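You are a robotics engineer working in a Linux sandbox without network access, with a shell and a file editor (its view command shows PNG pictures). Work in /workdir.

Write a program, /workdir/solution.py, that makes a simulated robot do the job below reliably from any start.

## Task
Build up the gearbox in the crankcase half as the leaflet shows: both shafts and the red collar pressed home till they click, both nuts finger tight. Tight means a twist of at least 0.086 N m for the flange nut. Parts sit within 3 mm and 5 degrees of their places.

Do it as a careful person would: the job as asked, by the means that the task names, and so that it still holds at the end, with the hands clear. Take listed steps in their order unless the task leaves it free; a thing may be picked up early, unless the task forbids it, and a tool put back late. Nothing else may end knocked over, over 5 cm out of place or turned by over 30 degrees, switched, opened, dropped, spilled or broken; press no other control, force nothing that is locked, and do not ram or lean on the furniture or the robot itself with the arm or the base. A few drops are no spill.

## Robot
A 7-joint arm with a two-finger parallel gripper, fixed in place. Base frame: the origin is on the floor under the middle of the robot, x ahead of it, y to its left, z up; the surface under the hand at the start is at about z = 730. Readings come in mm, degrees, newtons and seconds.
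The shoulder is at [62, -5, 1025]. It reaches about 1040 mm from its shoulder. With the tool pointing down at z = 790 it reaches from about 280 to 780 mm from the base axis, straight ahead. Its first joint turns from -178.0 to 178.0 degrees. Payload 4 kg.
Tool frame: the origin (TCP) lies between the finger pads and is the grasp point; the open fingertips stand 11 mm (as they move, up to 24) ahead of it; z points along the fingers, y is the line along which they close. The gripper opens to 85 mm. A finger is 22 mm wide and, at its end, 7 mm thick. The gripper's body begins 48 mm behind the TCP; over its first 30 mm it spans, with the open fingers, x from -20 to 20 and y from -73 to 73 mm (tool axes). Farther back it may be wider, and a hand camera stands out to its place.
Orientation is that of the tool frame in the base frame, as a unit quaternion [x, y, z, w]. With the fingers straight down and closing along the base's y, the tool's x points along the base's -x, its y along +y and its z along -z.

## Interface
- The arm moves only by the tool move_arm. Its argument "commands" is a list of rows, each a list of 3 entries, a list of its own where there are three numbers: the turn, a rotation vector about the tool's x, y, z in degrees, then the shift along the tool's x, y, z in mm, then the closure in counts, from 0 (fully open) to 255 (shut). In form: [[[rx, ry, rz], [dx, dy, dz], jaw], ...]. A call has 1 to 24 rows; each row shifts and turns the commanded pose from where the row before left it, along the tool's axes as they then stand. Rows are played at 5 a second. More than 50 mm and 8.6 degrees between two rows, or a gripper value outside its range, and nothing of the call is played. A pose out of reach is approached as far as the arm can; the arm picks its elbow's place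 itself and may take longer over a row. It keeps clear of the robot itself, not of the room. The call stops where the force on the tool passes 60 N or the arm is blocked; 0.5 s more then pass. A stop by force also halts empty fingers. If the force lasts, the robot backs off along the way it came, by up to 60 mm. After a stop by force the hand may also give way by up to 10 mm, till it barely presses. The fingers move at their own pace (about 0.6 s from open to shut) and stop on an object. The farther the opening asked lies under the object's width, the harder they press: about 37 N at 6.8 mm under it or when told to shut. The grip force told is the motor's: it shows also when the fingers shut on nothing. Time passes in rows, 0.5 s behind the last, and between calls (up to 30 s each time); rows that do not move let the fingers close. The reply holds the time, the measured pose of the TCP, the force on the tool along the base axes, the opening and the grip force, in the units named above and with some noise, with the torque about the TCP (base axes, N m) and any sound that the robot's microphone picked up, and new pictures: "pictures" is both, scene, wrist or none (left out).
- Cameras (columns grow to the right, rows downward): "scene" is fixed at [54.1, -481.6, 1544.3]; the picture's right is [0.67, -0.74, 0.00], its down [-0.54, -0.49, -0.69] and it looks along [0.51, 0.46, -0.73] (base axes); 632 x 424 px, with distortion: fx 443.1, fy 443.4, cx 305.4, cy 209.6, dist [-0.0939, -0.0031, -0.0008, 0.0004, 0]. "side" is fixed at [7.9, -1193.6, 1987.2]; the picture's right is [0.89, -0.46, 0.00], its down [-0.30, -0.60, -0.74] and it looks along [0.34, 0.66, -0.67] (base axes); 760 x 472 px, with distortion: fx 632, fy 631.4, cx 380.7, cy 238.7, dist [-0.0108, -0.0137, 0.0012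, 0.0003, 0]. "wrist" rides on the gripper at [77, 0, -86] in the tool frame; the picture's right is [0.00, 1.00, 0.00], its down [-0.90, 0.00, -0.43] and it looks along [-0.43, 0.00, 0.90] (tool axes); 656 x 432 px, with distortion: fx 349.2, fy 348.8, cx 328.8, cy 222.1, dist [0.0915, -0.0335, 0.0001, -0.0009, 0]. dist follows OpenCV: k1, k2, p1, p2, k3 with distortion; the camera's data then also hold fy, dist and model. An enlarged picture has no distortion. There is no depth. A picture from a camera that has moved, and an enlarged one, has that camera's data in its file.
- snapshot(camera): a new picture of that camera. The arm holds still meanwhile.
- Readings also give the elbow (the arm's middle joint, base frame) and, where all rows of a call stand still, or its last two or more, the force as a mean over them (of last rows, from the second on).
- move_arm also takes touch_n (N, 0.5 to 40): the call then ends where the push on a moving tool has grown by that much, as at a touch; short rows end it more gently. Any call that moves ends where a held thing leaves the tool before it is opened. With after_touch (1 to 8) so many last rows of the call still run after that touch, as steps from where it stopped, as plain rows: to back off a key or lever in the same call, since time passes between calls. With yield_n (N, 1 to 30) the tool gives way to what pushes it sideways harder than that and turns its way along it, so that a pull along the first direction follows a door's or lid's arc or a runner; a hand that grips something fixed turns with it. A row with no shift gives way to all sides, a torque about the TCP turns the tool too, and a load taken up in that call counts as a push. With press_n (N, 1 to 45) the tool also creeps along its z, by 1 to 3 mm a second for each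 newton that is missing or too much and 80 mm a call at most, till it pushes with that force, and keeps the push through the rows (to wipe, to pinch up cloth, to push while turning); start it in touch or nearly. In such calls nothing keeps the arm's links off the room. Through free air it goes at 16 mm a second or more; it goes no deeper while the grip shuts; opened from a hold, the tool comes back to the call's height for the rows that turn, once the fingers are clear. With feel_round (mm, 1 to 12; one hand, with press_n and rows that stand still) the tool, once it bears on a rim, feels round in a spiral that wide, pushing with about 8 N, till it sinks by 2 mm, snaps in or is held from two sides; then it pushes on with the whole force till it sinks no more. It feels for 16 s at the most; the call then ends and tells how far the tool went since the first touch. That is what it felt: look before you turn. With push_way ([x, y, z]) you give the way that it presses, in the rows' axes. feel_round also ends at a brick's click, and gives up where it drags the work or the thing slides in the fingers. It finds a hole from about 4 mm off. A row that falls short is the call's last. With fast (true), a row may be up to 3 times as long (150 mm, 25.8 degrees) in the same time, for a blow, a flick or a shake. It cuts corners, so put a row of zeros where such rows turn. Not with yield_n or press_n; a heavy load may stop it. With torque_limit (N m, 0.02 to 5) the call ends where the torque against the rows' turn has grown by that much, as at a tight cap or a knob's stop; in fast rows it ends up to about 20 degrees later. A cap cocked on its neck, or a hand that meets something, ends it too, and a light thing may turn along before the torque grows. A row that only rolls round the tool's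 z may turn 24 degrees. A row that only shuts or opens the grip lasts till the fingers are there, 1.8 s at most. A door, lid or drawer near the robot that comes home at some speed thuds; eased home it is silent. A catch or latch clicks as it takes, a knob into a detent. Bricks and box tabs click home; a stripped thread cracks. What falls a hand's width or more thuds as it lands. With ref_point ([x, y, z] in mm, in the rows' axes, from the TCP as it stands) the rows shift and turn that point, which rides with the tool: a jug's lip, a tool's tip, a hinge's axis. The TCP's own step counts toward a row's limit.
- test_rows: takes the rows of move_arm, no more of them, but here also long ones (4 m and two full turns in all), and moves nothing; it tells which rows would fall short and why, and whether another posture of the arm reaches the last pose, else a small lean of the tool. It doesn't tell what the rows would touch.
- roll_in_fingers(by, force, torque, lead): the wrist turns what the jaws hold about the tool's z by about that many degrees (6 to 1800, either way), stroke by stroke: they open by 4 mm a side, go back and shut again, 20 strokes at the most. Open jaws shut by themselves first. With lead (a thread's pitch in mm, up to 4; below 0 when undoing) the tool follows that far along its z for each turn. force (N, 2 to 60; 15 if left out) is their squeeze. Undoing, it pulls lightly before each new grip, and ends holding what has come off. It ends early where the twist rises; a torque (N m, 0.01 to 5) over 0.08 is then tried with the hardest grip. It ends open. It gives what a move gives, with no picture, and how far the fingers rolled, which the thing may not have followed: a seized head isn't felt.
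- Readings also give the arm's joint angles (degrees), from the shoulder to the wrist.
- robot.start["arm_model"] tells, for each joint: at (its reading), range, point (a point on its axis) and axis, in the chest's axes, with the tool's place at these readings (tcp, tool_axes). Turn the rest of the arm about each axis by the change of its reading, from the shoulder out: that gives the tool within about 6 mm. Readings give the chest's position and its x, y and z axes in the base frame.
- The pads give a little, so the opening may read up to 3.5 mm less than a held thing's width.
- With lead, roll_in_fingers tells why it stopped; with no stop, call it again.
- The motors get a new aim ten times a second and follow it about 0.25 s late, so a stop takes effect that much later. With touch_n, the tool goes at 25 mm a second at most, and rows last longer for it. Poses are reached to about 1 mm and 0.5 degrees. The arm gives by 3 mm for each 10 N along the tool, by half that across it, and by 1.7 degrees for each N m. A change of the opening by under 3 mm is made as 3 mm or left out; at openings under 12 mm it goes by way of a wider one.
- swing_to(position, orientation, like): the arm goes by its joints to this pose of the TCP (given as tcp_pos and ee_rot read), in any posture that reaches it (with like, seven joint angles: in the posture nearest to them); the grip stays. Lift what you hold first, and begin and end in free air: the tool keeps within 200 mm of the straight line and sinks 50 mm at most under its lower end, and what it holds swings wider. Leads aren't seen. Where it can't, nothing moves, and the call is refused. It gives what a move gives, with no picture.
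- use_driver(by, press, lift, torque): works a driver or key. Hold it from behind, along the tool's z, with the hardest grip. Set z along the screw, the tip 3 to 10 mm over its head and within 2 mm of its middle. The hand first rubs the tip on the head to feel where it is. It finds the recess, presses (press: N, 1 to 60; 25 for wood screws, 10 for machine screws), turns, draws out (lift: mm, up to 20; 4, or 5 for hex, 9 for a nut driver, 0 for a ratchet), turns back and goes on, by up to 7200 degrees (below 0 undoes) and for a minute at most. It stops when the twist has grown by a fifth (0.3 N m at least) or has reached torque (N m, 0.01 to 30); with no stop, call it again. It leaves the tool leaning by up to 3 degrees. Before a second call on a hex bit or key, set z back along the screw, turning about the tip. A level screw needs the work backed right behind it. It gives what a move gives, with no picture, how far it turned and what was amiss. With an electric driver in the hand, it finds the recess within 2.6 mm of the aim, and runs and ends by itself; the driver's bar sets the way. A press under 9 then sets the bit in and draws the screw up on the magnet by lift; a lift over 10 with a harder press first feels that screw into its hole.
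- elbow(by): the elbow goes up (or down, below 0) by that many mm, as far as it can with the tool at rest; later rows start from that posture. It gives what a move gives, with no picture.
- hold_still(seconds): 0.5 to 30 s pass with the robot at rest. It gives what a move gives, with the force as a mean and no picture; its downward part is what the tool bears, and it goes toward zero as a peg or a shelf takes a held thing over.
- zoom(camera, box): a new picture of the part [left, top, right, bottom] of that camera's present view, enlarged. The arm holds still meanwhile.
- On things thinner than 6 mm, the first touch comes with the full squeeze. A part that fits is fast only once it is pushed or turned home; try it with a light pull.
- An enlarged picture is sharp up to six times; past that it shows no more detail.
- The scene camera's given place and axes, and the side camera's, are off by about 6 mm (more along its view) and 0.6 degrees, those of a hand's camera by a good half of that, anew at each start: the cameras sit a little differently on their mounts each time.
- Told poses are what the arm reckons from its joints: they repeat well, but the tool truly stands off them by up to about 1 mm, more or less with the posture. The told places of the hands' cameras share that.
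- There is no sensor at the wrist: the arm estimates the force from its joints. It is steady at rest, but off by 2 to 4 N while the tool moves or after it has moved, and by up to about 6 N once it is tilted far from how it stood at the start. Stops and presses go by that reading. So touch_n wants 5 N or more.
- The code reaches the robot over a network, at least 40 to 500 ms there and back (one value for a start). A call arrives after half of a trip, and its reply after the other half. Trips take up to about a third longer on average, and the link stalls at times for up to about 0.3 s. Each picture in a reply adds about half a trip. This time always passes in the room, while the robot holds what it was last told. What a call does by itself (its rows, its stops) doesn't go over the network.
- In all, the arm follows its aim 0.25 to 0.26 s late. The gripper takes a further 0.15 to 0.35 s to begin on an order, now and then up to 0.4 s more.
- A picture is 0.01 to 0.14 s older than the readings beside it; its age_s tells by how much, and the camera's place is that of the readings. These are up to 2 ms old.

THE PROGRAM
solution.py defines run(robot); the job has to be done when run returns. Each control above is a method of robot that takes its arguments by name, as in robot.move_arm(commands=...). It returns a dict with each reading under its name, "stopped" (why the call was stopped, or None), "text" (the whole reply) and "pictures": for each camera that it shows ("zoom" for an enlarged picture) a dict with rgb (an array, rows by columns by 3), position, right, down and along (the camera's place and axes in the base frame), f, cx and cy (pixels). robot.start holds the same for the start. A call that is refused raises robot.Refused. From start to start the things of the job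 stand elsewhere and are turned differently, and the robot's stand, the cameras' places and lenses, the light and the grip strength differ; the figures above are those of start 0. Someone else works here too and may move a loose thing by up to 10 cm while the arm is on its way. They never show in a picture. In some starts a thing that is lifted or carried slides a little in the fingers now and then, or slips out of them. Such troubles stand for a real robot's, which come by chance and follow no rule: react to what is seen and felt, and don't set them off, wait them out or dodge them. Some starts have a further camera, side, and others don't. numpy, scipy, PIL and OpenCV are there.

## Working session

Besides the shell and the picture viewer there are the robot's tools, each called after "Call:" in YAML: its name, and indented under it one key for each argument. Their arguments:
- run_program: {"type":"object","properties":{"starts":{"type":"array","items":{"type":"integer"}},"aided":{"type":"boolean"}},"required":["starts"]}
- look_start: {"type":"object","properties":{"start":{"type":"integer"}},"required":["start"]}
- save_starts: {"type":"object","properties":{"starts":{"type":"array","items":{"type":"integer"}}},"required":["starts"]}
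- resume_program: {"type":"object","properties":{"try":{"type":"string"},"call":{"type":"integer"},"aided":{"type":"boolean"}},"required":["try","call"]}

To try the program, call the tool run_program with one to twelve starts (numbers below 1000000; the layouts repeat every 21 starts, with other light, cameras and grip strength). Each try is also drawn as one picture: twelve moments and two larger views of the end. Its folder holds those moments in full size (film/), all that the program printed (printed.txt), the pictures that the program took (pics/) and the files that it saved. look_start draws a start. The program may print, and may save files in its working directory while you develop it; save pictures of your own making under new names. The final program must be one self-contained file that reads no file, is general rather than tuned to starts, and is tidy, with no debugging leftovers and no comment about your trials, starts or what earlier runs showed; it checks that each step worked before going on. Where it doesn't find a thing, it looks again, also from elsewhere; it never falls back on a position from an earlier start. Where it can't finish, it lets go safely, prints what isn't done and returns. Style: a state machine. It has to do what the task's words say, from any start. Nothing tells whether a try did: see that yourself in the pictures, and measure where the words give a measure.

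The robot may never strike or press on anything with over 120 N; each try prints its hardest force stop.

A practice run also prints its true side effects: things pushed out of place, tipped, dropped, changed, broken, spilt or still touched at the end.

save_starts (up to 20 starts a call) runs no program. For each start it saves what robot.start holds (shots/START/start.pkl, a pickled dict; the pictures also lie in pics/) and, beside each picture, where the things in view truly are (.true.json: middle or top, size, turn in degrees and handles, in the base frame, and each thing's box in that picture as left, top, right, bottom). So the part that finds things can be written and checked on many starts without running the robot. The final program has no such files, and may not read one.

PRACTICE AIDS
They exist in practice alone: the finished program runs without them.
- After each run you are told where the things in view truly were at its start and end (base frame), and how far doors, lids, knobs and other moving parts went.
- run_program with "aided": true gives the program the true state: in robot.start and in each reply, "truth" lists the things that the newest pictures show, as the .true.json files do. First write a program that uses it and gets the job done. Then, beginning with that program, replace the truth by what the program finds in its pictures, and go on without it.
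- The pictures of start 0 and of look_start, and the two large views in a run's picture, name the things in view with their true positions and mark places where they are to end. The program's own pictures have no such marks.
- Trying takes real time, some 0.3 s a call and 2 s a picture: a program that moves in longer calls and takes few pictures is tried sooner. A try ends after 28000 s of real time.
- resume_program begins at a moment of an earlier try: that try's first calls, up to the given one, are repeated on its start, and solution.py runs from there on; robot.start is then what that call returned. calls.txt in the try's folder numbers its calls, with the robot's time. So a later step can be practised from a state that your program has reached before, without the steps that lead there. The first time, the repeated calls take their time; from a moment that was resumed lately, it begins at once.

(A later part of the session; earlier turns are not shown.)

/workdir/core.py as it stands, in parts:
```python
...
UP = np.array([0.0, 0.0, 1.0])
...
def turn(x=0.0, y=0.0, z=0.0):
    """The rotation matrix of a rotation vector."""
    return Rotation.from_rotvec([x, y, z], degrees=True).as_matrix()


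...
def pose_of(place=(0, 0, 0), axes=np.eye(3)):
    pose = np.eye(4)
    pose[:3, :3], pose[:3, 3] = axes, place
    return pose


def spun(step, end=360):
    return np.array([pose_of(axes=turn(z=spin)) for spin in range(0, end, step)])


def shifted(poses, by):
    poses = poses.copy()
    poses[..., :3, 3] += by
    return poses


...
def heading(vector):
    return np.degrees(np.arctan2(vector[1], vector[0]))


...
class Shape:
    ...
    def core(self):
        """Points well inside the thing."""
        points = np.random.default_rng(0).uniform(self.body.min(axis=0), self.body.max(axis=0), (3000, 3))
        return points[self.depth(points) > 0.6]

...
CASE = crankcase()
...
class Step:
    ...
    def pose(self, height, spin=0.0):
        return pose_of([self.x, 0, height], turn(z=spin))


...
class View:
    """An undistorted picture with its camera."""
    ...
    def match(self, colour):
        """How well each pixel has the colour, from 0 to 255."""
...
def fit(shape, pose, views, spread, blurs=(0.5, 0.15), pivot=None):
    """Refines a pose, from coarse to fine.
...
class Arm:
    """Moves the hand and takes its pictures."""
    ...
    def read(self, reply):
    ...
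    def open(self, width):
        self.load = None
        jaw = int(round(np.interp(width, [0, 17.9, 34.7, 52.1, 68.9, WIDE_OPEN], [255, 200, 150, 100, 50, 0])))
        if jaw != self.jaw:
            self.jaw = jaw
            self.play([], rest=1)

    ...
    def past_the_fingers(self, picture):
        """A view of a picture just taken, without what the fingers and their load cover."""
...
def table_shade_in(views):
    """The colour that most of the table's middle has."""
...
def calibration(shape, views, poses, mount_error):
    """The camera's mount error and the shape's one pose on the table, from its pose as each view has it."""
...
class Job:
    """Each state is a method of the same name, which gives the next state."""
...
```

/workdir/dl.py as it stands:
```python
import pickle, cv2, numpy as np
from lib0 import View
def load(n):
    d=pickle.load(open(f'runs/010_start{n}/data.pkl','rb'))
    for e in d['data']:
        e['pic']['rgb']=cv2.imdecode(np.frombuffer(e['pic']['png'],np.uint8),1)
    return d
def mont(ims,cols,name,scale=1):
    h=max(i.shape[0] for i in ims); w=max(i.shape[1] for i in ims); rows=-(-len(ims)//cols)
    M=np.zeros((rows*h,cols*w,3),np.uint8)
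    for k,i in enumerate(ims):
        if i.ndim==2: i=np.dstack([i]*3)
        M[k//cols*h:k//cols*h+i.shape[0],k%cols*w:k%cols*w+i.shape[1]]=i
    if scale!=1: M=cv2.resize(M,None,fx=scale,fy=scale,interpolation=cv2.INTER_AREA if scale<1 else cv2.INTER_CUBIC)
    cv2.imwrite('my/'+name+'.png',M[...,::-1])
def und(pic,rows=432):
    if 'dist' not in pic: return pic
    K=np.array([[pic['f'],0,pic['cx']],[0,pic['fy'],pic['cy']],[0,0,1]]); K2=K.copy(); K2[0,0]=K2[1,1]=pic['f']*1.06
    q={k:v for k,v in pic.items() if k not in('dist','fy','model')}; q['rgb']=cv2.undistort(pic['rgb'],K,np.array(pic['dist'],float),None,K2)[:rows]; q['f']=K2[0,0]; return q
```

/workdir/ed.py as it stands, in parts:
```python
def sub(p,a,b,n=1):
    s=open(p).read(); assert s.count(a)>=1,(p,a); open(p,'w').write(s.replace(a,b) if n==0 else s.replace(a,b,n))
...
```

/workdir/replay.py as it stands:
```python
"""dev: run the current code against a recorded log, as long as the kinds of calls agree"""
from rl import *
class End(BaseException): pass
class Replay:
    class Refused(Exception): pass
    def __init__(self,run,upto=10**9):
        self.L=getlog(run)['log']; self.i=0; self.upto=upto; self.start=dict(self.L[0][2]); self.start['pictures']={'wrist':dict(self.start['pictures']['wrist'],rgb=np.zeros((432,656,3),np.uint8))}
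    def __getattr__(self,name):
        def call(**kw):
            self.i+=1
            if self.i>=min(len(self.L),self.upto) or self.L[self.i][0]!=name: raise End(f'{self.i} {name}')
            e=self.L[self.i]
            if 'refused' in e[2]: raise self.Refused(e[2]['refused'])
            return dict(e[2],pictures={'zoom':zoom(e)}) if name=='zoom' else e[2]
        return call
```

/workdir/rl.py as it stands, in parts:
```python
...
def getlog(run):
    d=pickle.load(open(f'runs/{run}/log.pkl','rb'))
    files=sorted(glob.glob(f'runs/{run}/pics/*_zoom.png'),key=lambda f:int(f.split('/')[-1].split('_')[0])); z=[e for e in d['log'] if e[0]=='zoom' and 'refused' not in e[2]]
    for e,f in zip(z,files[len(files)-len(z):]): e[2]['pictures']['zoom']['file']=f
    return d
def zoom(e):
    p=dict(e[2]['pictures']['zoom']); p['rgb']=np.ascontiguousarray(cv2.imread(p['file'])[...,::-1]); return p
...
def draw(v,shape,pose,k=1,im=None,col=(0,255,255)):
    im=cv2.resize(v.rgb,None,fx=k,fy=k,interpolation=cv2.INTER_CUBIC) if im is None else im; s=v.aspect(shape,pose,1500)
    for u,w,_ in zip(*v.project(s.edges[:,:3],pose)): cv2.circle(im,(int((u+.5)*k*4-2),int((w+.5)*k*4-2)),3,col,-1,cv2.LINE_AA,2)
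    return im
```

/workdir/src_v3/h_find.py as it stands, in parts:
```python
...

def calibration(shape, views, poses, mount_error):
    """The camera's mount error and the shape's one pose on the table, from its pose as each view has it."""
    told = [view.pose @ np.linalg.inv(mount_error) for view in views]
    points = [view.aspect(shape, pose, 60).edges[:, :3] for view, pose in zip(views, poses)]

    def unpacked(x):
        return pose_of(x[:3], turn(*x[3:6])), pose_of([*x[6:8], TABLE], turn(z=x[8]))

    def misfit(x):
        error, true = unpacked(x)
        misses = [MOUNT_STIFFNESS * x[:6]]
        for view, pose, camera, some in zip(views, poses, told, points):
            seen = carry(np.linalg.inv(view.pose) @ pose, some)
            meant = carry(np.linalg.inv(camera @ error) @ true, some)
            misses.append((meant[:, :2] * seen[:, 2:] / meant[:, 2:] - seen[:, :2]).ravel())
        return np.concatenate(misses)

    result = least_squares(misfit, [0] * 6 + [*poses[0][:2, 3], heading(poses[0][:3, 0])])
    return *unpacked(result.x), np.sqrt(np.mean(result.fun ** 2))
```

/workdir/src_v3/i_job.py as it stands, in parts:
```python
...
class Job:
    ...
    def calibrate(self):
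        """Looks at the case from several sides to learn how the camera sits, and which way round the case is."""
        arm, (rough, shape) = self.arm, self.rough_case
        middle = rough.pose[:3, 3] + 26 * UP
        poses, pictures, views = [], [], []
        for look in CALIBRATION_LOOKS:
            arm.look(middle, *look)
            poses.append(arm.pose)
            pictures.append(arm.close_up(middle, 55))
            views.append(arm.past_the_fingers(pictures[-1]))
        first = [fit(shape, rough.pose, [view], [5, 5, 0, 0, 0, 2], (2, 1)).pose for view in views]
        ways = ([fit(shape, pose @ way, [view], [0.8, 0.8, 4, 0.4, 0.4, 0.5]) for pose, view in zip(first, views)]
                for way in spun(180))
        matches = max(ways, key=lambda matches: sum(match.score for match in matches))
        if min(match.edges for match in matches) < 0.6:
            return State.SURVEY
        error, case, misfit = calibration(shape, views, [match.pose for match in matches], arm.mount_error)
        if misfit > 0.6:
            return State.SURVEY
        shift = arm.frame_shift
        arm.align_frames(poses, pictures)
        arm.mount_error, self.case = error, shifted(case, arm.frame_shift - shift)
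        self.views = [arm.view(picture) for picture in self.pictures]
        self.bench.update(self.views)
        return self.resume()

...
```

```bash
cd /workdir && cat src/e_arm.py
```

```text
# ---------------------------------------------------------------- the arm

SHOULDER = np.array([60.0, 0.0, 1025.0])
UPPER_ARM, FOREARM, WRIST_TO_TCP = 420.8, 314.3, 309.5
FOLDED, REACH = 280.0, 723.0    # from the shoulder to the wrist, a little short of the elbow's ends
SAFE_HEIGHT = TABLE + 145       # above all that stands in the work area
PALM = 48.0                     # behind the TCP
PAD = 11.0                      # half a finger's width
FINGER = 7.5                    # a finger's thickness at its end
WIDE_OPEN = 85.0
OVERVIEW = (125, 0, 530, 270)   # the middle of what open fingers leave free of the hand camera's picture
HALVES = (0, 0, 405, 270), (251, 0, 656, 270)
SIGHT_ANGLE = 11.5              # between the tool's z and the middle of the overview


class Slipped(Exception):
    """The held part has left the fingers."""


class Blocked(Exception):
    """The arm did not get where it was sent."""


def fingertip(width):
    """How far the fingertips stand ahead of the TCP at an opening."""
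    return float(np.interp(width, [18.5, 35, 60, 85], [24.2, 22.8, 18.9, 10.8]))


def hand_axes(bearing, pitch=0.0):
    """Fingers down, the camera's side towards the bearing, the fingers swung to that side by the pitch."""
    return turn(z=bearing) @ turn(y=-pitch) @ np.diag([1.0, -1.0, -1.0])


def loft(near, far, step):
    """Points on the near end and the sides of a block between two rectangles (x, x, y, y, z)."""
    near, far = np.array(near, float), np.array(far, float)
    sizes = near[1] - near[0], near[3] - near[2], near[4] - far[4]
    a, b, c = np.meshgrid(*(np.linspace(0, 1, int(size // step) + 2) for size in sizes))
    outer = (a % 1 == 0) | (b % 1 == 0) | (c == 0)
    x0, x1, y0, y1, z = (near + c[outer, None] * (far - near)).T
    return np.column_stack([x0 + a[outer] * (x1 - x0), y0 + b[outer] * (y1 - y0), z])


def finger_points(width):
    """Points on the finger on the tool's +y side and on its links."""
    tip, half = fingertip(width), width / 2
    return np.vstack([loft((-PAD, PAD, half, half + FINGER, tip), (-PAD, PAD, half, half + FINGER, tip - 7), 8),
                      loft((-PAD, PAD, half, half + 14, tip - 7), (-PAD, PAD, half, half + 14, tip - 38), 9),
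                      loft((-14, 14, half, half + 30, tip - 42), (-20, 20, 10, 72, -80), 11)])


@lru_cache
def hand_points(width):
    """Points on the fingers, the gripper's body, the wrist and the camera, in the tool frame."""
    finger = finger_points(width)
    return np.vstack([finger, finger * [1, -1, 1],
                      loft((-20, 20, -20, 20, -PALM), (-20, 20, -42, 42, -84), 9),
                      loft((-56, 40, -20, 20, -83), (-56, 40, -40, 40, -125), 14),
                      loft((-42, 80, -42, 42, -131), (-44, 60, -44, 44, -200), 20),
                      loft((64, 99, -16, 16, -81), (40, 99, -16, 16, -115), 12)])


def azimuth(place):
    return heading(place - SHOULDER)


def strain(poses):
    """How near the arm comes to the end of its reach or of a wrist joint at each pose; over 1 is beyond."""
    arm = poses[:, :3, 3] - WRIST_TO_TCP * poses[:, :3, 2] - SHOULDER
    span = np.linalg.norm(arm, axis=1)
    at_wrist = np.arccos(np.clip((FOREARM ** 2 + span ** 2 - UPPER_ARM ** 2) / (2 * FOREARM * span), -1, 1))
    dip = at_wrist - np.arcsin(arm[:, 2] / span)
    forearm = Rotation.from_euler("ZY", np.column_stack([np.arctan2(arm[:, 1], arm[:, 0]), dip + np.pi / 2]))
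    hand = forearm.inv() * Rotation.from_matrix(poses[:, :3, :3] @ turn(z=180))
    twist, bend, roll = hand.as_euler("ZYZ", degrees=True).T
    return np.max([1 + (span - REACH) / 100, 1 + (FOLDED - span) / 100,
                   abs(twist) / 100, abs(bend - 66) / 46, abs(roll) / 150], axis=0)


def within_reach(pose):
    """The pose, leaned outward about the TCP as far as the arm needs to reach it."""
    place = pose[:3, 3]
    across = turn(z=azimuth(place))[:, 1]
    for lean in range(60):
        axes = turn(*(-lean * across)) @ pose[:3, :3]
        if np.linalg.norm(place - WRIST_TO_TCP * axes[:, 2] - SHOULDER) <= REACH + 2:
            break
    return pose_of(place, axes)


def round_the_base(pose):
    """A pose as azimuth, distance, height, bearing and lean, in which a swing round the base is smooth."""
    place = pose[:3, 3]
    axes = turn(z=-azimuth(place)) @ pose[:3, :3]
    lean = turn_between(-UP, axes[:, 2])
    return np.array([azimuth(place), np.linalg.norm((place - SHOULDER)[:2]), place[2],
                     heading(lean.T @ axes[:, 0]), *Rotation.from_matrix(lean).as_rotvec(degrees=True)[:2]])


def from_round_the_base(values):
    angle, distance, z, bearing, *lean = values
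    place = SHOULDER * [1, 1, 0] + turn(z=angle) @ [distance, 0, z]
    return pose_of(place, turn(z=angle) @ turn(*lean) @ hand_axes(bearing))


def step_between(start, end):
    """The turn, about the start's axes, and the shift, along the base's, from one pose to another."""
    return Rotation.from_matrix(start[:3, :3].T @ end[:3, :3]).as_rotvec(degrees=True), end[:3, 3] - start[:3, 3]


def told_camera(picture):
    axes = np.column_stack([picture["right"], picture["down"], picture["along"]])
    return pose_of(picture["position"], Rotation.from_matrix(axes).as_matrix())


class Arm:
    """Moves the hand and takes its pictures."""

    def __init__(self, robot):
        self.robot = robot
        self.jaw = 0
        self.load = None                # points on the held part, in the tool frame
        self.held_width = 0.0
        self.hang = 0.0                 # how far under the TCP the load may swing
        self.clicked = False
        self.table_shade = None
        self.read(robot.start)
        self.wide = robot.start["pictures"]["wrist"]
        self.mount = np.linalg.inv(self.pose) @ told_camera(self.wide)
        self.mount_error = np.eye(4)    # from the told camera to the true one
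        self.frame_shift = np.zeros(3)  # from the camera's told places to the frame of the TCP's readings

    def read(self, reply):
        self.pose = pose_of(reply["tcp_pos"], Rotation.from_quat(reply["ee_rot"]).as_matrix())
        self.width = reply["gripper_width"]
        self.clicked |= "snap" in str(reply.get("heard"))
        if self.load is not None and (self.width < self.held_width - 5 or "left the tool" in str(reply["stopped"])):
            self.load = None
            raise Slipped
        return reply

    def play(self, poses, rest=0, **options):
        """Moves through the poses, then stands for some rows. Tells why it was stopped, if it was."""
        rows, at = [], self.pose
        for pose in poses:
            turned, shift = step_between(at, pose)
            count = int(max(np.linalg.norm(shift) / 49, np.linalg.norm(turned) / 8.5)) + 1
            for index in range(count):
                axes = at[:3, :3] @ turn(*(turned * index / count))
                rows.append([(turned / count).tolist(), (axes.T @ shift / count).tolist(), self.jaw])
            at = pose
        rows += [[[0, 0, 0], [0, 0, 0], self.jaw]] * rest
        for first in range(0, len(rows), 24):
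            reply = self.read(self.robot.move_arm(commands=rows[first:first + 24], **options))
            if reply["stopped"] or "out of reach" in reply["text"]:
                return reply["stopped"] or "out of reach"
        return None

    def line(self, goal, step, **options):
        """Moves straight to a pose in rows of a given length."""
        turned, shift = step_between(self.pose, goal)
        count = int(np.linalg.norm(shift) / step) + 1
        place, axes = self.pose[:3, 3], self.pose[:3, :3]
        return self.play([within_reach(pose_of(place + shift * share, axes @ turn(*(turned * share))))
                          for share in np.arange(1, count + 1) / count], **options)

    def off(self, goal):
        """How far the hand is from a pose, a degree counting as two millimetres."""
        turned, shift = step_between(self.pose, goal)
        return max(np.linalg.norm(shift), 2 * np.linalg.norm(turned))

    def settle(self, goal, tolerance):
        """Corrects the hand's pose in free air."""
        for _ in range(4):
            if self.off(goal) < tolerance:
                break
            self.play([goal], rest=1)

    def approach(self, goal, gap, tolerance):
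        """Comes down, ready to stop at a touch, and settles a gap above a pose."""
        near = within_reach(shifted(goal, UP * gap))
        for _ in range(2):
            self.line(near, 10, touch_n=9)
            if self.off(near) < 4:
                return self.settle(near, tolerance)
        raise Blocked

    def downward(self, force):
        """The options that make a move push straight down."""
        return {"press_n": force, "push_way": (-UP @ self.pose[:3, :3]).tolist()}

    def push(self, force, rows=4, **options):
        return self.play([], rest=rows, **self.downward(force), **options)

    def above(self, pose):
        """The pose raised till the hand and its load clear everything."""
        lowest = carry(pose, hand_points(round(self.width)))[:, 2].min()
        if self.load is not None:
            lowest = min(lowest, carry(pose, self.load)[:, 2].min(), pose[2, 3] - self.hang)
        return shifted(pose, UP * max(SAFE_HEIGHT - lowest, 0))

    def rise(self):
        top = self.above(self.pose)
        for _ in range(4):
            height = top[2, 3] - self.pose[2, 3]
            if height < 4:
                return
            lifts = [lift for lift in (3, 8, 16, 30, 55, 90, 125) if lift < height] + [height]
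            self.play([within_reach(shifted(top, UP * (lift - height))) for lift in lifts])
        raise Blocked

    def unwind(self):
        """Swings the arm into its plain posture: elbow up, wrist in the middle of its range."""
        self.rise()
        angle = np.clip(azimuth(self.pose[:3, 3]), -20, 20)
        goal = from_round_the_base([angle, 400, 1040, 0, 0, 0])
        self.read(self.robot.swing_to(position=goal[:3, 3].tolist(), like=[angle, 15, 0, 92, 0, 73, 0],
                                      orientation=Rotation.from_matrix(goal[:3, :3]).as_quat().tolist()))

    def travel(self, goal):
        """Goes up, then round the base to a pose, or to the safe height over it."""
        self.rise()
        goal = within_reach(self.above(goal))
        for _ in range(2):
            start, end = round_the_base(self.pose), round_the_base(goal)
            change = end - start
            way = np.linalg.norm([np.radians(change[0]) * max(start[1], end[1]), *change[1:3]])
            count = int(max(way / 40, np.linalg.norm([change[0] + change[3], *change[4:]]) / 8)) + 1
            self.play([within_reach(self.above(from_round_the_base(start + change * share)))
                       for share in np.arange(1, count + 1) / count], rest=2)
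            if self.off(goal) < 5:
                return
        raise Blocked

    def open(self, width):
        self.load = None
        jaw = int(round(np.interp(width, [0, 17.9, 34.7, 52.1, 68.9, WIDE_OPEN], [255, 200, 150, 100, 50, 0])))
        if jaw != self.jaw:
            self.jaw = jaw
            self.play([], rest=1)

    def shut(self):
        self.open(0)

    def picture(self, box):
        return self.robot.zoom(camera="wrist", box=[int(round(edge)) for edge in box])["pictures"]["zoom"]

    def close_up(self, place, radius):
        """An enlarged picture of a ball round a place."""
        x, y, z, _ = np.linalg.solve(self.pose @ self.mount @ self.mount_error, [*place, 1])
        rows, columns = self.wide["rgb"].shape[:2]
        half = np.clip(self.wide["f"] * radius * np.linalg.norm([x, y, z]) / z ** 2, 36, rows / 2)
        u = np.clip(self.wide["cx"] + self.wide["f"] * x / z, 1.5 * half, columns - 1.5 * half)
        v = np.clip(self.wide["cy"] + self.wide["f"] * y / z, half, rows - half)
        return self.picture([u - 1.5 * half, v - half, u + 1.5 * half, v + half])

    def view(self, picture):
        lens = np.array([[picture["f"], 0, picture["cx"]], [0, picture["f"], picture["cy"]], [0, 0, 1]])
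        pose = shifted(told_camera(picture), self.frame_shift) @ self.mount_error
        return View(picture["rgb"], lens, pose, self.table_shade)

    def past_the_fingers(self, picture):
        """A view of a picture just taken, without what the fingers and their load cover."""
        view = self.view(picture)
        for side in (1, -1):
            finger = finger_points(self.width) * [1, side, 1]
            view.hide(finger[finger[:, 2] > -PALM], self.pose)
        if self.load is not None:
            view.hide(self.load, self.pose)
        return view

    def looking_at(self, place, distance, bearing=0.0, pitch=0.0):
        """The pose that has the camera at a distance from a place. The bearing counts from the place's azimuth."""
        poses = []
        for lean in sorted(range(-30, 60, 2), key=abs):
            axes = turn(z=azimuth(place)) @ turn(y=-lean) @ hand_axes(bearing, pitch)
            sight = axes @ turn(y=-SIGHT_ANGLE)[:, 2]
            poses.append(self.above(pose_of(place - distance * sight - axes @ self.mount[:3, 3], axes)))
        return poses[np.argmin(np.maximum(strain(np.array(poses)), 1))]

    def look(self, *sight):
        self.travel(self.looking_at(*sight))

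    def align_frames(self, poses, pictures):
        """Finds the steady offset between the readings of the TCP and of the camera from pictures taken at rest."""
        poses, told = np.array(poses), np.array([picture["position"] for picture in pictures])

        def misfit(x):
            return [*(carry(poses, x[None, :3])[:, 0] - told - [*x[3:], 0]).ravel(), *(0.01 * x[3:])]

        x = least_squares(misfit, [*self.mount[:3, 3], 0, 0]).x
        self.mount[:3, 3], self.frame_shift = x[:3], np.array([*x[3:], 0])
```

```bash
cd /workdir && cat > t53.py <<'EOF'
from rl import *
import replay,sys
run=sys.argv[1]
r=replay.Replay(run); j=Job(r)
import core
_cal=core.calibration
def cal(shape,views,poses,me):
    e,c,m=_cal(shape,views,poses,me)
    print('  calib misfit %.2f'%m,'err',e[:3,3],Rotation.from_matrix(e[:3,:3]).as_rotvec(degrees=True),'case',c[:3,3],round(heading(c[:3,0]),2))
    for p in poses: print('     ',p[:3,3],round(heading(p[:3,0]),2))
    if not hasattr(cal,'d'):
        cal.d=1; mont([draw(v,shape,p,1) for v,p in zip(views,poses)])
    return e,c,m
core.calibration=cal
_fc=Job.calibrate
def c(self):
    m=self.rough_case[0]; print('rough',r.i,m.pose[:3,3],round(heading(m.pose[:3,0]),1),round(m.edges,2),round(m.colours,2),round(m.free,2))
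    s=_fc(self); print(' ->',s); return s
Job.calibrate=c
r.upto=int(sys.argv[2])
try: j.run()
except replay.End as e: print('end',e)
EOF
(ulimit -v 3000000; python3 t53.py 021_start29 135)
```

```text
rough 19 [622.35  99.02 730.  ] 95.4 0.8 0.79 0.59
  calib misfit 1.84 err [ 4.18 -2.48  7.51] [-0.16 -1.04  0.04] case [620.26 100.52 730.  ] -88.82
      [622.39 101.9  733.55] -83.11
      [618.93 103.56 738.13] -90.01
      [618.54 100.26 738.17] -89.88
      [620.17  97.25 738.22] -89.1
      [620.2   98.38 738.85] -90.02Traceback (most recent call last):
  File "/workdir/t53.py", line 21, in <module>
    try: j.run()
         ~~~~~^^
  File "/workdir/core.py", line 1531, in run
    state = getattr(self, state.name.lower())()
  File "/workdir/t53.py", line 18, in c
    s=_fc(self); print(' ->',s); return s
  File "/workdir/core.py", line 1604, in calibrate
    error, case, misfit = calibration(shape, views, [match.pose for match in matches], arm.mount_error)
                          ~~~~~~~~~~~^^^^^^^^^^^^^^^^^^^^^^^^^^^^^^^^^^^^^^^^^^^^^^^^^^^^^^^^^^^^^^^^^^
  File "/workdir/t53.py", line 12, in cal
    cal.d=1; mont([draw(v,shape,p,1) for v,p in zip(views,poses)])
             ~~~~^^^^^^^^^^^^^^^^^^^^^^^^^^^^^^^^^^^^^^^^^^^^^^^^^
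TypeError: mont() missing 2 required positional arguments: 'cols' and 'name'
```

```bash
cd /workdir && cat dl.py | head -30; sed -i 's/mont(\[draw(v,shape,p,1) for v,p in zip(views,poses)\])/mont([draw(v,shape,p,1) for v,p in zip(views,poses)],3,"my\/a.png")/' t53.py; (ulimit -v 3000000; python3 t53.py 021_start29 135)
```

```text
import pickle, cv2, numpy as np
from lib0 import View
def load(n):
    d=pickle.load(open(f'runs/010_start{n}/data.pkl','rb'))
    for e in d['data']:
        e['pic']['rgb']=cv2.imdecode(np.frombuffer(e['pic']['png'],np.uint8),1)
    return d
def mont(ims,cols,name,scale=1):
    h=max(i.shape[0] for i in ims); w=max(i.shape[1] for i in ims); rows=-(-len(ims)//cols)
    M=np.zeros((rows*h,cols*w,3),np.uint8)
    for k,i in enumerate(ims):
        if i.ndim==2: i=np.dstack([i]*3)
        M[k//cols*h:k//cols*h+i.shape[0],k%cols*w:k%cols*w+i.shape[1]]=i
    if scale!=1: M=cv2.resize(M,None,fx=scale,fy=scale,interpolation=cv2.INTER_AREA if scale<1 else cv2.INTER_CUBIC)
    cv2.imwrite('my/'+name+'.png',M[...,::-1])
def und(pic,rows=432):
    if 'dist' not in pic: return pic
    K=np.array([[pic['f'],0,pic['cx']],[0,pic['fy'],pic['cy']],[0,0,1]]); K2=K.copy(); K2[0,0]=K2[1,1]=pic['f']*1.06
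    q={k:v for k,v in pic.items() if k not in('dist','fy','model')}; q['rgb']=cv2.undistort(pic['rgb'],K,np.array(pic['dist'],float),None,K2)[:rows]; q['f']=K2[0,0]; return q
rough 19 [622.35  99.02 730.  ] 95.4 0.8 0.79 0.59
  calib misfit 1.84 err [ 4.18 -2.48  7.51] [-0.16 -1.04  0.04] case [620.26 100.52 730.  ] -88.82
      [622.39 101.9  733.55] -83.11
      [618.93 103.56 738.13] -90.01
      [618.54 100.26 738.17] -89.88
      [620.17  97.25 738.22] -89.1
      [620.2   98.38 738.85] -90.02
 -> State.SURVEY
rough 53 [619.75  98.41 730.  ] 89.3 0.83 0.82 0.44
  calib misfit 1.35 err [0.45 0.17 2.43] [ 0.13 -0.05 -0.09] case [621.13 100.36 730.  ] -90.19
      [619.27 102.07 738.63] -90.12
      [622.81 100.29 728.1 ] -90.0
      [619.38 100.35 737.53] -91.93
      [622.75 100.12 728.58] -90.03
      [620.22  98.45 738.6 ] -90.14
 -> State.SURVEY
rough 81 [621.1   99.07 730.  ] 94.5 0.8 0.84 0.54
  calib misfit 1.01 err [ 2.65 -2.08  6.97] [-0.06 -0.45  0.03] case [620.05 100.39 730.  ] -89.44
      [619.34 101.94 738.77] -90.04
      [619.2  103.46 738.47] -90.09
      [618.6  100.66 738.67] -89.93
      [621.6   99.81 733.16] -86.54
      [620.04  98.57 738.51] -90.01
 -> State.SURVEY
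rough 115 [619.95  98.49 730.  ] 89.9 0.86 0.8 0.44
  calib misfit 1.28 err [-0.1  -0.82  2.64] [-0.03  0.08 -0.11] case [621.05 100.46 730.  ] -89.85
      [619.32 102.15 738.58] -90.12
      [622.8  100.23 728.36] -89.99
      [618.68 100.62 738.24] -89.98
      [622.73 100.28 728.78] -90.02
      [620.27  98.53 738.92] -90.11
 -> State.SURVEY
end 135 move_arm
```

```bash
cd /workdir && cat t50.py t51.py; ls runs | tr '\n' ' '; nproc; free -g
```

```text
from rl import *
from own import own
import os
D={}
runs=[r for r in sorted(os.listdir('runs')) if r[:3] in('017','019','020') and os.path.exists(f'runs/{r}/log.pkl')]
for run in runs:
    d=getlog(run); N=d['notes']; L=d['log']
    c=[n[0] for n in N if n[1]=='state' and n[2]=='find']
    if not c: continue
    c=c[0]; cal=[n[0] for n in N if n[1]=='state' and n[2]=='calibrate']
    nxt=[k for k in cal if k>c]; end=nxt[0] if nxt else 10**9
    j=own(run,c,'find'); a=j.arm
    zs=[i for i in range(max(k for k in cal if k<c)+1,c+1) if L[i][0]=='zoom'][:5]
    f=[n for n in N if n[1]=='fit' and n[0]==c and n[2]=='case'][:15]
    if len(f)<15: print('skip',run,len(f)); continue
    way=max((f[5:10],f[10:15]),key=lambda w:sum(n[3]+n[4]+n[7] for n in w))
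    views=[plain(zoom(L[i])) for i in zs]
    pts=[v.aspect(CASE,n[6],60).edges[:,:3] for v,n in zip(views,way)]
    H=[];C=[]
    for n in N:
        if n[0]>end: break
        if n[1]=='state' and n[2]=='thread':
            g=[m for m in N if m[0]==n[0] and m[1]=='fit' and m[2]!='case']
            if g:
                k=max(k for k in range(n[0]) if L[k][0]!='zoom'); h=np.linalg.inv(tcp(L[k][2])); g1=g[1] if len(g)>1 else g[0]
                cam=shifted(told_camera(L[n[0]][2]['pictures']['zoom']),a.frame_shift)
                top=[s for s in leaflet() if s.part.name==g[0][2]][0].part.shape.height*UP
                H.append((h@cam,carry(h@g[0][5],top)[0],carry(np.linalg.inv(cam@a.mount_error)@g1[6],top)[0]))
        if n[1]=='fit' and n[2]=='case' and n[0]>c and n[3]>0.8 and L[n[0]][0]=='zoom':
            cam=shifted(told_camera(L[n[0]][2]['pictures']['zoom']),a.frame_shift)
            C.append((n[0],cam,carry(np.linalg.inv(cam@a.mount_error)@n[6],np.array([[-50,0,40],[50,0,40.]]))))
    D[run]=dict(told=[v.pose for v in views],poses=[n[6] for n in way],pts=pts,H=H,C=C,err=a.mount_error)
pickle.dump(D,open('my/cal.pkl','wb')); print(len(D))
from rl import *
D=pickle.load(open('my/cal.pkl','rb'))
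def cal(d,wt,wr,wroll,loss):
    def unpacked(x): return pose_of(x[:3], turn(*x[3:6])), pose_of([*x[6:8], TABLE], turn(z=x[8]))
    def misfit(x):
        error,true=unpacked(x); m=[wt*x[:3],np.array([wr,wr,wroll])*x[3:6]]
        for pose,camera,some in zip(d['poses'],d['told'],d['pts']):
            seen=carry(np.linalg.inv(camera)@pose,some); meant=carry(np.linalg.inv(camera@error)@true,some)
            m.append((meant[:,:2]*seen[:,2:]/meant[:,2:]-seen[:,:2]).ravel())
        return np.concatenate(m)
    p=d['poses'][0]; r=least_squares(misfit,[0]*6+[*p[:2,3],heading(p[:3,0])],loss=loss,f_scale=0.3)
    return unpacked(r.x)[0],r.x[:6],np.sqrt(np.mean(r.fun[6:]**2))
def ev(d,e):
    h=np.median([carry(m@e,seen)[0]-exp for m,exp,seen in d['H']],0) if d['H'] else np.full(3,np.nan)
    P=[]
    for _,cam,p in d['C']:
        c=cam@e; ray=p@c[:3,:3].T; P.append(c[:3,3]+ray*((TABLE+40-c[2,3])/ray[:,2:]))
    dd=np.linalg.norm(np.diff(np.array(P),axis=0),axis=2).mean(1) if len(P)>3 else [np.nan]
    return [*h,np.quantile(dd,0.7)]
if __name__=='__main__':
  for cfg in [(0.02,0.2,0.2,'soft_l1'),(0.02,0.2,0.2,'linear'),(0.1,1,1,'linear'),(0.1,1,5,'linear'),(0.1,3,10,'linear'),(0.3,4,10,'linear'),(0.3,4,30,'linear'),(0.6,9,9,'linear'),(0.6,9,20,'linear'),(1,15,30,'linear')]:
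    R=[];X=[]
    for run,d in D.items():
        e,x,m=cal(d,*cfg); R.append([*ev(d,e),m]); X.append(x)
    R=np.array(R); print(cfg,'mean',np.nanmean(R,0),'sd',np.nanstd(R,0)[:3],'max',np.nanmax(abs(R),0),'x sd',np.std(X,0))
002_start0 003_start0 004_start0 005_start0 006_start0 007_start0 008_start0 009_start0 010_start1 010_start10 010_start11 010_start12 010_start2 010_start3 010_start4 010_start5 010_start6 010_start7 010_start8 010_start9 011_start0 011_start1 011_start12 011_start13 011_start15 011_start17 011_start19 011_start2 011_start3 011_start5 011_start7 011_start8 012_start0 012_start19 012_start7 013_start0 013_start3 014_start0 014_start3 015_start1 015_start10 015_start12 015_start3 015_start5 015_start7 016_start11 016_start2 016_start4 016_start6 016_start7 016_start9 017_start1 017_start13 017_start14 017_start15 017_start16 017_start17 017_start18 017_start19 017_start3 017_start4 017_start7 017_start8 018_start16 018_start3 018_start4 019_start13 019_start16 019_start7 020_start20 020_start21 020_start22 020_start23 020_start24 020_start25 020_start26 020_start27 021_start28 021_start29 021_start30 021_start31 021_start32 021_start33 021_start34 021_start35 2
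               total        used        free      shared  buff/cache   available
Mem:               3           0           3           0           0           3
Swap:              0           0           0
```

```bash
cd /workdir && cat > t54.py <<'EOF'
# collect calibration pictures for all runs
from rl import *
import replay,os
D={}
runs=[r for r in sorted(os.listdir('runs')) if r[:3] in('017','020','021') and os.path.exists(f'runs/{r}/log.pkl')]
for run in runs:
    d=getlog(run); N=d['notes']; L=d['log']
    c=[n[0] for n in N if n[1]=='state' and n[2]=='calibrate'][0]
    zs=[i for i in range(c+1,c+30) if L[i][0]=='zoom'][:5]
    f=[n for n in N if n[1]=='fit' and n[0]==zs[-1] and n[2]=='case']
    D[run]=dict(zs=zs,rough=f[0][5],c=c)
    print(run,zs,f[0][5][:3,3],[round(n[6][2,3]-730,1) for n in f[5:]])
pickle.dump(D,open('my/cal2.pkl','wb'))
EOF
(ulimit -v 3000000; python3 t54.py | sed 's/np.float64//g')
```

```text
017_start1 [21, 23, 25, 27, 29] [673.42  -4.14 730.  ] [(-5.4), (-5.5), (-6.7), (-5.6), (-6.3), (-5.2), (-5.4), (-6.8), (-5.7), (-6.4)]
017_start13 [21, 23, 25, 27, 29] [ 621.08 -128.29  730.  ] [(0.2), (0.3), (-1.1), (0.5), (0.3), (0.1), (0.2), (-1.2), (0.4), (0.2)]
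017_start15 [21, 23, 25, 27, 29] [600.08  14.9  730.  ] [(-6.6), (-5.8), (-6.9), (-5.5), (-6.3), (-6.4), (-5.8), (-6.6), (-5.6), (-6.2)]
017_start16 [21, 23, 25, 27, 29] [587.11 -35.3  730.  ] [(2.9), (2.5), (2.4), (2.4), (2.6), (2.9), (2.6), (2.3), (2.4), (2.4)]
017_start17 [21, 23, 25, 27, 29] [646.89 -24.35 730.  ] [(4.0), (3.6), (3.2), (4.0), (4.1), (3.9), (3.6), (3.1), (3.9), (3.9)]
017_start19 [21, 23, 25, 27, 29] [573.98 122.05 730.  ] [(-0.2), (1.0), (1.8), (0.4), (0.6), (0.0), (0.9), (1.8), (0.6), (0.7)]
017_start3 [21, 23, 25, 27, 29] [619.24  11.5  730.  ] [(1.6), (1.3), (2.4), (1.4), (2.0), (1.5), (1.4), (2.3), (1.3), (1.8)]
017_start4 [21, 23, 25, 27, 29] [619.6  -18.29 730.  ] [(-1.5), (-0.9), (-2.4), (-1.0), (-1.0), (-1.4), (-0.9), (-2.6), (-1.0), (-1.1)]
017_start7 [21, 23, 25, 27, 29] [626.04 126.14 730.  ] [(-0.0), (1.0), (1.7), (0.7), (0.4), (0.4), (1.0), (1.7), (0.8), (0.7)]
017_start8 [21, 23, 25, 27, 29] [619.26 100.11 730.  ] [(-4.8), (-4.5), (-5.4), (-4.4), (-4.9), (-4.7), (-4.4), (-5.4), (-4.3), (-4.9)]
020_start20 [21, 23, 25, 27, 29] [606.47  11.74 730.  ] [(-1.6), (-1.8), (-0.7), (-1.9), (-1.7), (-1.5), (-1.9), (-1.2), (-1.9), (-1.7)]
020_start21 [21, 23, 25, 27, 29] [621.48  -1.47 730.  ] [(-4.6), (-4.5), (-4.6), (-4.6), (-4.8), (-4.6), (-4.4), (-4.4), (-4.6), (-4.7)]
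020_start22 [21, 23, 25, 27, 29] [673.52  -7.68 730.  ] [(0.8), (1.3), (1.1), (3.7), (2.5), (0.6), (2.3), (0.8), (2.1), (2.0)]
020_start23 [21, 23, 25, 27, 29] [622.67 -20.5  730.  ] [(-1.5), (-1.6), (-0.4), (-1.7), (-1.5), (-1.5), (-1.5), (-0.3), (-1.7), (-1.6)]
020_start24 [21, 23, 25, 27, 29] [622.36  12.92 730.  ] [(-2.6), (-2.1), (-2.3), (-2.3), (-2.3), (-2.6), (-2.1), (-2.4), (-2.4), (-2.4)]
020_start25 [21, 23, 25, 27, 29] [624.74 -17.93 730.  ] [(-7.8), (-7.7), (-7.0), (-7.3), (-7.4), (-7.6), (-7.6), (-6.8), (-7.3), (-7.2)]
020_start26 [21, 23, 25, 27, 29] [639.    28.73 730.  ] [(1.8), (4.7), (5.1), (3.1), (4.4), (2.6), (3.5), (2.4), (1.6), (3.5)]
020_start27 [21, 23, 25, 27, 29] [602.72   6.62 730.  ] [(-0.0), (0.4), (-1.5), (0.3), (-0.1), (-0.0), (0.4), (-1.2), (0.3), (-0.1)]
021_start28 [21, 23, 25, 27, 29] [630.75 125.83 730.  ] [(-3.4), (-3.7), (-1.3), (-3.7), (-3.8), (-3.8), (-3.5), (-1.4), (-3.6), (-3.7)]
021_start29 [21, 23, 25, 27, 29] [622.35  99.02 730.  ] [(1.8), (3.1), (5.1), (-0.1), (8.8), (3.6), (8.1), (8.2), (8.2), (8.8)]
021_start30 [21, 23, 25, 27, 29] [ 596.55 -142.95  730.  ] [(4.3), (4.2), (4.6), (3.8), (4.2), (4.4), (4.2), (4.5), (3.8), (4.1)]
021_start31 [21, 23, 25, 27, 29] [641.84  10.45 730.  ] [(2.4), (1.3), (3.2), (1.6), (2.0), (2.2), (1.3), (3.1), (1.6), (2.0)]
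021_start32 [21, 23, 25, 27, 29] [620.77  26.96 730.  ] [(-5.9), (-5.3), (-5.9), (-5.3), (-5.4), (-5.9), (-5.4), (-5.6), (-5.2), (-5.4)]
021_start33 [21, 23, 25, 27, 29] [597.74 -62.06 730.  ] [(-2.9), (-2.9), (-3.0), (-2.6), (-1.9), (-3.0), (-2.9), (-3.0), (-2.5), (-2.1)]
021_start34 [21, 23, 25, 27, 29] [ 617.51 -131.27  730.  ] [(-1.0), (-0.7), (-2.8), (-0.8), (-0.8), (-1.0), (-0.8), (-3.4), (-0.8), (-0.9)]
021_start35 [21, 23, 25, 27, 29] [617.37  49.21 730.  ] [(-2.2), (-2.3), (-1.9), (-1.7), (-1.8), (-2.2), (-2.3), (-2.2), (-1.8), (-1.8)]
```

```bash
cd /workdir && cat > t55.py <<'EOF'
from rl import *
import replay,os
D=pickle.load(open('my/cal2.pkl','rb'))
runs=list(D)[int(sys.argv[1])::int(sys.argv[2])]
def cal(shape,rough,views,mode):
    if mode==0:
        first=[fit(shape,rough,[v],[5,5,0,0,0,2],(2,1)).pose for v in views]; dz=4
    else:
        first=[max((fit(shape,shifted(rough,lift*UP),[v],[5,5,2,0,0,3],(2,1)) for lift in range(-12,13,6)),key=lambda m:m.edges).pose for v in views]; dz=2
    ways=([fit(shape,p@way,[v],[0.8,0.8,dz,0.4,0.4,0.5]) for p,v in zip(first,views)] for way in spun(180))
    ms=max(ways,key=lambda ms:sum(m.score for m in ms))
    e,c,mf=calibration(shape,views,[m.pose for m in ms],np.eye(4))
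    return e,c,mf,ms
for run in runs:
    d=D[run]; r=replay.Replay(run); a=Arm(r); L=r.L; views=[]
    for i in range(1,20):
        if L[i][0]=='zoom': views.append(a.past_the_fingers(zoom(L[i])))
        else: a.read(L[i][2])
    a.table_shade=table_shade_in(views)
    N=getlog(run)['notes']; z0=np.median([n[6][2,3]-730 for n in [n for n in N if n[1]=='fit' and n[0]==d['zs'][-1] and n[2]=='case'][5:]]) if run!='021_start29' else 8.4
    out=[]
    for tot,spin in ((13,5),(-13,-5)):
        views=[]
        for i in d['zs']:
            a.read(L[i-1][2]); v=a.past_the_fingers(zoom(L[i]))
            w=View(v.rgb,v.lens,v.pose@pose_of([0,0,-(tot-z0)]),v.table_shade); w.range=v.range; views.append(w)
        t=time.time(); e,c,mf,ms=cal(CASE,d['rough']@pose_of(axes=turn(z=spin)),views,int(sys.argv[3]))
        out.append('mf %.2f z %.1f edges %.2f hd %.1f t %.1f'%(mf,e[2,3],min(m.edges for m in ms),heading(c[:3,0]),time.time()-t))
    print(run,' | '.join(out),flush=True)
EOF
(ulimit -v 3000000; export OMP_NUM_THREADS=1; python3 t55.py 0 2 1 > my/o1.txt & python3 t55.py 1 2 1 > my/o2.txt; wait; cat my/o1.txt my/o2.txt)
```

```text
017_start1 mf 0.19 z 12.1 edges 1.30 hd -68.8 t 3.4 | mf 0.19 z -13.9 edges 1.30 hd -68.8 t 3.4
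017_start15 mf 0.17 z 12.5 edges 1.21 hd -85.4 t 3.1 | mf 0.17 z -13.4 edges 1.19 hd -85.4 t 3.4
017_start17 mf 0.15 z 13.1 edges 1.24 hd -86.0 t 3.4 | mf 0.16 z -12.9 edges 1.21 hd -86.0 t 3.4
017_start3 mf 0.22 z 14.6 edges 1.26 hd -89.3 t 3.2 | mf 0.21 z -11.4 edges 1.26 hd -89.3 t 3.5
017_start7 mf 0.21 z 13.8 edges 1.22 hd -179.5 t 3.2 | mf 0.21 z -12.2 edges 1.20 hd -179.5 t 3.4
020_start20 mf 0.14 z 14.1 edges 1.22 hd -93.1 t 3.1 | mf 0.14 z -11.8 edges 1.25 hd -93.1 t 3.2
020_start22 mf 1.42 z 14.3 edges 0.63 hd -69.7 t 3.1 | mf 2.10 z -4.4 edges 0.52 hd -78.0 t 3.6
020_start24 mf 0.24 z 13.3 edges 1.31 hd -89.1 t 2.9 | mf 0.23 z -12.7 edges 1.32 hd -89.1 t 3.2
020_start26 mf 2.46 z 13.0 edges 0.63 hd -79.7 t 3.2 | mf 0.12 z -9.7 edges 1.21 hd -89.8 t 3.3
021_start28 mf 0.26 z 15.0 edges 1.17 hd -179.9 t 3.3 | mf 0.27 z -10.9 edges 1.19 hd -179.9 t 3.4
021_start30 mf 0.16 z 13.5 edges 1.32 hd -83.7 t 3.1 | mf 0.16 z -12.3 edges 1.33 hd -83.7 t 3.6
021_start32 mf 0.20 z 12.2 edges 1.18 hd -88.5 t 3.2 | mf 0.21 z -13.8 edges 1.19 hd -88.5 t 3.2
021_start34 mf 0.21 z 11.3 edges 1.20 hd -97.2 t 3.3 | mf 0.21 z -14.6 edges 1.20 hd -97.2 t 3.4
017_start13 mf 0.16 z 12.4 edges 1.23 hd -97.7 t 3.3 | mf 0.16 z -13.5 edges 1.22 hd -97.7 t 3.4
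017_start16 mf 0.11 z 13.7 edges 1.23 hd -87.9 t 3.1 | mf 0.10 z -12.2 edges 1.23 hd -87.9 t 3.4
017_start19 mf 0.21 z 14.3 edges 1.22 hd -175.8 t 3.3 | mf 0.21 z -11.7 edges 1.21 hd -175.8 t 3.2
017_start4 mf 0.09 z 11.7 edges 1.23 hd -89.3 t 3.1 | mf 0.09 z -14.3 edges 1.22 hd -89.3 t 3.1
017_start8 mf 0.21 z 12.9 edges 1.27 hd -90.3 t 3.0 | mf 0.20 z -13.1 edges 1.18 hd -90.3 t 3.3
020_start21 mf 0.10 z 13.1 edges 1.23 hd -90.3 t 3.0 | mf 0.10 z -12.8 edges 1.25 hd -90.3 t 3.1
020_start23 mf 0.12 z 14.4 edges 1.22 hd -90.8 t 3.3 | mf 0.12 z -11.5 edges 1.22 hd -90.8 t 3.2
020_start25 mf 0.17 z 13.7 edges 1.23 hd -88.6 t 3.0 | mf 0.17 z -12.3 edges 1.21 hd -88.6 t 3.0
020_start27 mf 0.15 z 12.0 edges 1.23 hd -90.4 t 3.2 | mf 0.15 z -14.0 edges 1.23 hd -90.4 t 3.3
021_start29 mf 0.95 z 5.4 edges 0.51 hd -82.9 t 3.1 | mf 0.13 z -12.8 edges 1.22 hd -90.1 t 3.4
021_start31 mf 0.14 z 14.7 edges 1.21 hd -90.5 t 3.3 | mf 0.14 z -11.2 edges 1.22 hd -90.5 t 3.3
021_start33 mf 0.12 z 12.9 edges 1.18 hd -179.9 t 3.2 | mf 0.13 z -13.0 edges 1.15 hd -179.9 t 3.4
021_start35 mf 0.17 z 13.4 edges 1.21 hd -91.7 t 3.1 | mf 0.18 z -12.6 edges 1.21 hd -91.7 t 3.4
```

```bash
cd /workdir && python3 - <<'EOF'
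from ed import *
sub('src/h_find.py','''def calibration(shape''','''def as_seen_in(view, shape, rough):
    """The pose that a thing has in one view, whose camera may sit well off its told place."""
    poses = [shifted(rough, lift * UP) @ pose_of(axes=turn(z=spin)) for lift in range(-12, 13, 6) for spin in (-7, 0, 7)]
    matches = (fit(shape, pose, [view], [5, 5, 2, 0, 0, 3], (2, 1)) for pose in poses)
    return max(matches, key=lambda match: match.edges).pose


def calibration(shape''')
sub('src/i_job.py','''        first = [fit(shape, rough.pose, [view], [5, 5, 0, 0, 0, 2], (2, 1)).pose for view in views]
        ways = ([fit(shape, pose @ way, [view], [0.8, 0.8, 4, 0.4, 0.4, 0.5])''','''        first = [as_seen_in(view, shape, rough.pose) for view in views]
        ways = ([fit(shape, pose @ way, [view], [0.8, 0.8, 2, 0.4, 0.4, 0.5])''')
EOF
python3 mk.py; sed -i 's/first=\[max((fit(shape,shifted.*$/first=[as_seen_in(v,shape,rough) for v in views]; dz=2/' t55.py
(ulimit -v 3000000; export OMP_NUM_THREADS=1; python3 t55.py 0 2 1 > my/o1.txt & python3 t55.py 1 2 1 > my/o2.txt; wait; cat my/o1.txt my/o2.txt); awk 'length>120' src/*.py
```

```text
017_start1 mf 0.19 z 12.1 edges 1.30 hd -68.8 t 7.2 | mf 0.19 z -13.9 edges 1.30 hd -68.8 t 6.2
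017_start15 mf 0.16 z 12.6 edges 1.19 hd -85.4 t 6.9 | mf 0.17 z -13.4 edges 1.19 hd -85.4 t 7.4
017_start17 mf 0.15 z 13.1 edges 1.22 hd -86.0 t 7.6 | mf 0.16 z -12.9 edges 1.22 hd -86.0 t 7.0
017_start3 mf 0.21 z 14.5 edges 1.26 hd -89.3 t 7.2 | mf 0.21 z -11.4 edges 1.26 hd -89.3 t 7.3
017_start7 mf 0.21 z 13.8 edges 1.22 hd -179.5 t 7.3 | mf 0.22 z -12.2 edges 1.20 hd -179.5 t 7.2
020_start20 mf 0.14 z 14.1 edges 1.25 hd -93.1 t 7.3 | mf 0.14 z -11.8 edges 1.25 hd -93.1 t 7.2
020_start22 mf 0.12 z 16.6 edges 1.22 hd -68.6 t 7.2 | mf 0.10 z -9.4 edges 1.19 hd -68.6 t 7.8
020_start24 mf 0.24 z 13.3 edges 1.32 hd -89.1 t 7.6 | mf 0.24 z -12.7 edges 1.32 hd -89.1 t 7.5
020_start26 mf 2.47 z 14.8 edges 0.71 hd -87.0 t 7.3 | mf 0.12 z -9.7 edges 1.23 hd -89.8 t 7.6
021_start28 mf 0.27 z 15.1 edges 1.17 hd -179.9 t 7.8 | mf 0.26 z -10.9 edges 1.17 hd -179.9 t 7.8
021_start30 mf 0.16 z 13.5 edges 1.32 hd -83.7 t 7.5 | mf 0.16 z -12.4 edges 1.33 hd -83.7 t 7.5
021_start32 mf 0.21 z 12.2 edges 1.20 hd -88.5 t 7.3 | mf 0.21 z -13.8 edges 1.19 hd -88.5 t 7.5
021_start34 mf 0.21 z 11.4 edges 1.19 hd -97.2 t 8.0 | mf 0.20 z -14.7 edges 1.20 hd -97.2 t 7.3
017_start13 mf 0.16 z 12.4 edges 1.23 hd -97.7 t 6.9 | mf 0.16 z -13.5 edges 1.22 hd -97.7 t 6.4
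017_start16 mf 0.11 z 13.8 edges 1.23 hd -87.9 t 6.9 | mf 0.10 z -12.2 edges 1.24 hd -87.9 t 7.7
017_start19 mf 0.22 z 14.3 edges 1.21 hd -175.7 t 7.6 | mf 0.22 z -11.6 edges 1.21 hd -175.8 t 7.0
017_start4 mf 0.09 z 11.7 edges 1.23 hd -89.3 t 6.9 | mf 0.09 z -14.3 edges 1.22 hd -89.3 t 6.9
017_start8 mf 0.21 z 12.9 edges 1.21 hd -90.3 t 7.3 | mf 0.21 z -13.1 edges 1.19 hd -90.3 t 7.2
020_start21 mf 0.10 z 13.2 edges 1.26 hd -90.3 t 7.1 | mf 0.10 z -12.8 edges 1.25 hd -90.3 t 7.4
020_start23 mf 0.12 z 14.5 edges 1.23 hd -90.7 t 7.4 | mf 0.12 z -11.5 edges 1.22 hd -90.8 t 7.2
020_start25 mf 0.18 z 13.7 edges 1.23 hd -88.6 t 7.2 | mf 0.17 z -12.3 edges 1.20 hd -88.6 t 7.6
020_start27 mf 0.15 z 12.0 edges 1.23 hd -90.4 t 7.0 | mf 0.15 z -14.0 edges 1.23 hd -90.4 t 7.2
021_start29 mf 0.13 z 13.2 edges 1.20 hd -90.1 t 7.3 | mf 0.13 z -12.8 edges 1.18 hd -90.1 t 7.7
021_start31 mf 0.14 z 14.8 edges 1.21 hd -90.5 t 7.2 | mf 0.14 z -11.2 edges 1.22 hd -90.5 t 7.7
021_start33 mf 0.12 z 12.9 edges 1.18 hd -179.9 t 7.3 | mf 0.13 z -13.0 edges 1.17 hd -179.9 t 7.5
021_start35 mf 0.18 z 13.4 edges 1.21 hd -91.7 t 7.3 | mf 0.17 z -12.6 edges 1.21 hd -91.7 t 7.4
    poses = [shifted(rough, lift * UP) @ pose_of(axes=turn(z=spin)) for lift in range(-12, 13, 6) for spin in (-7, 0, 7)]
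```

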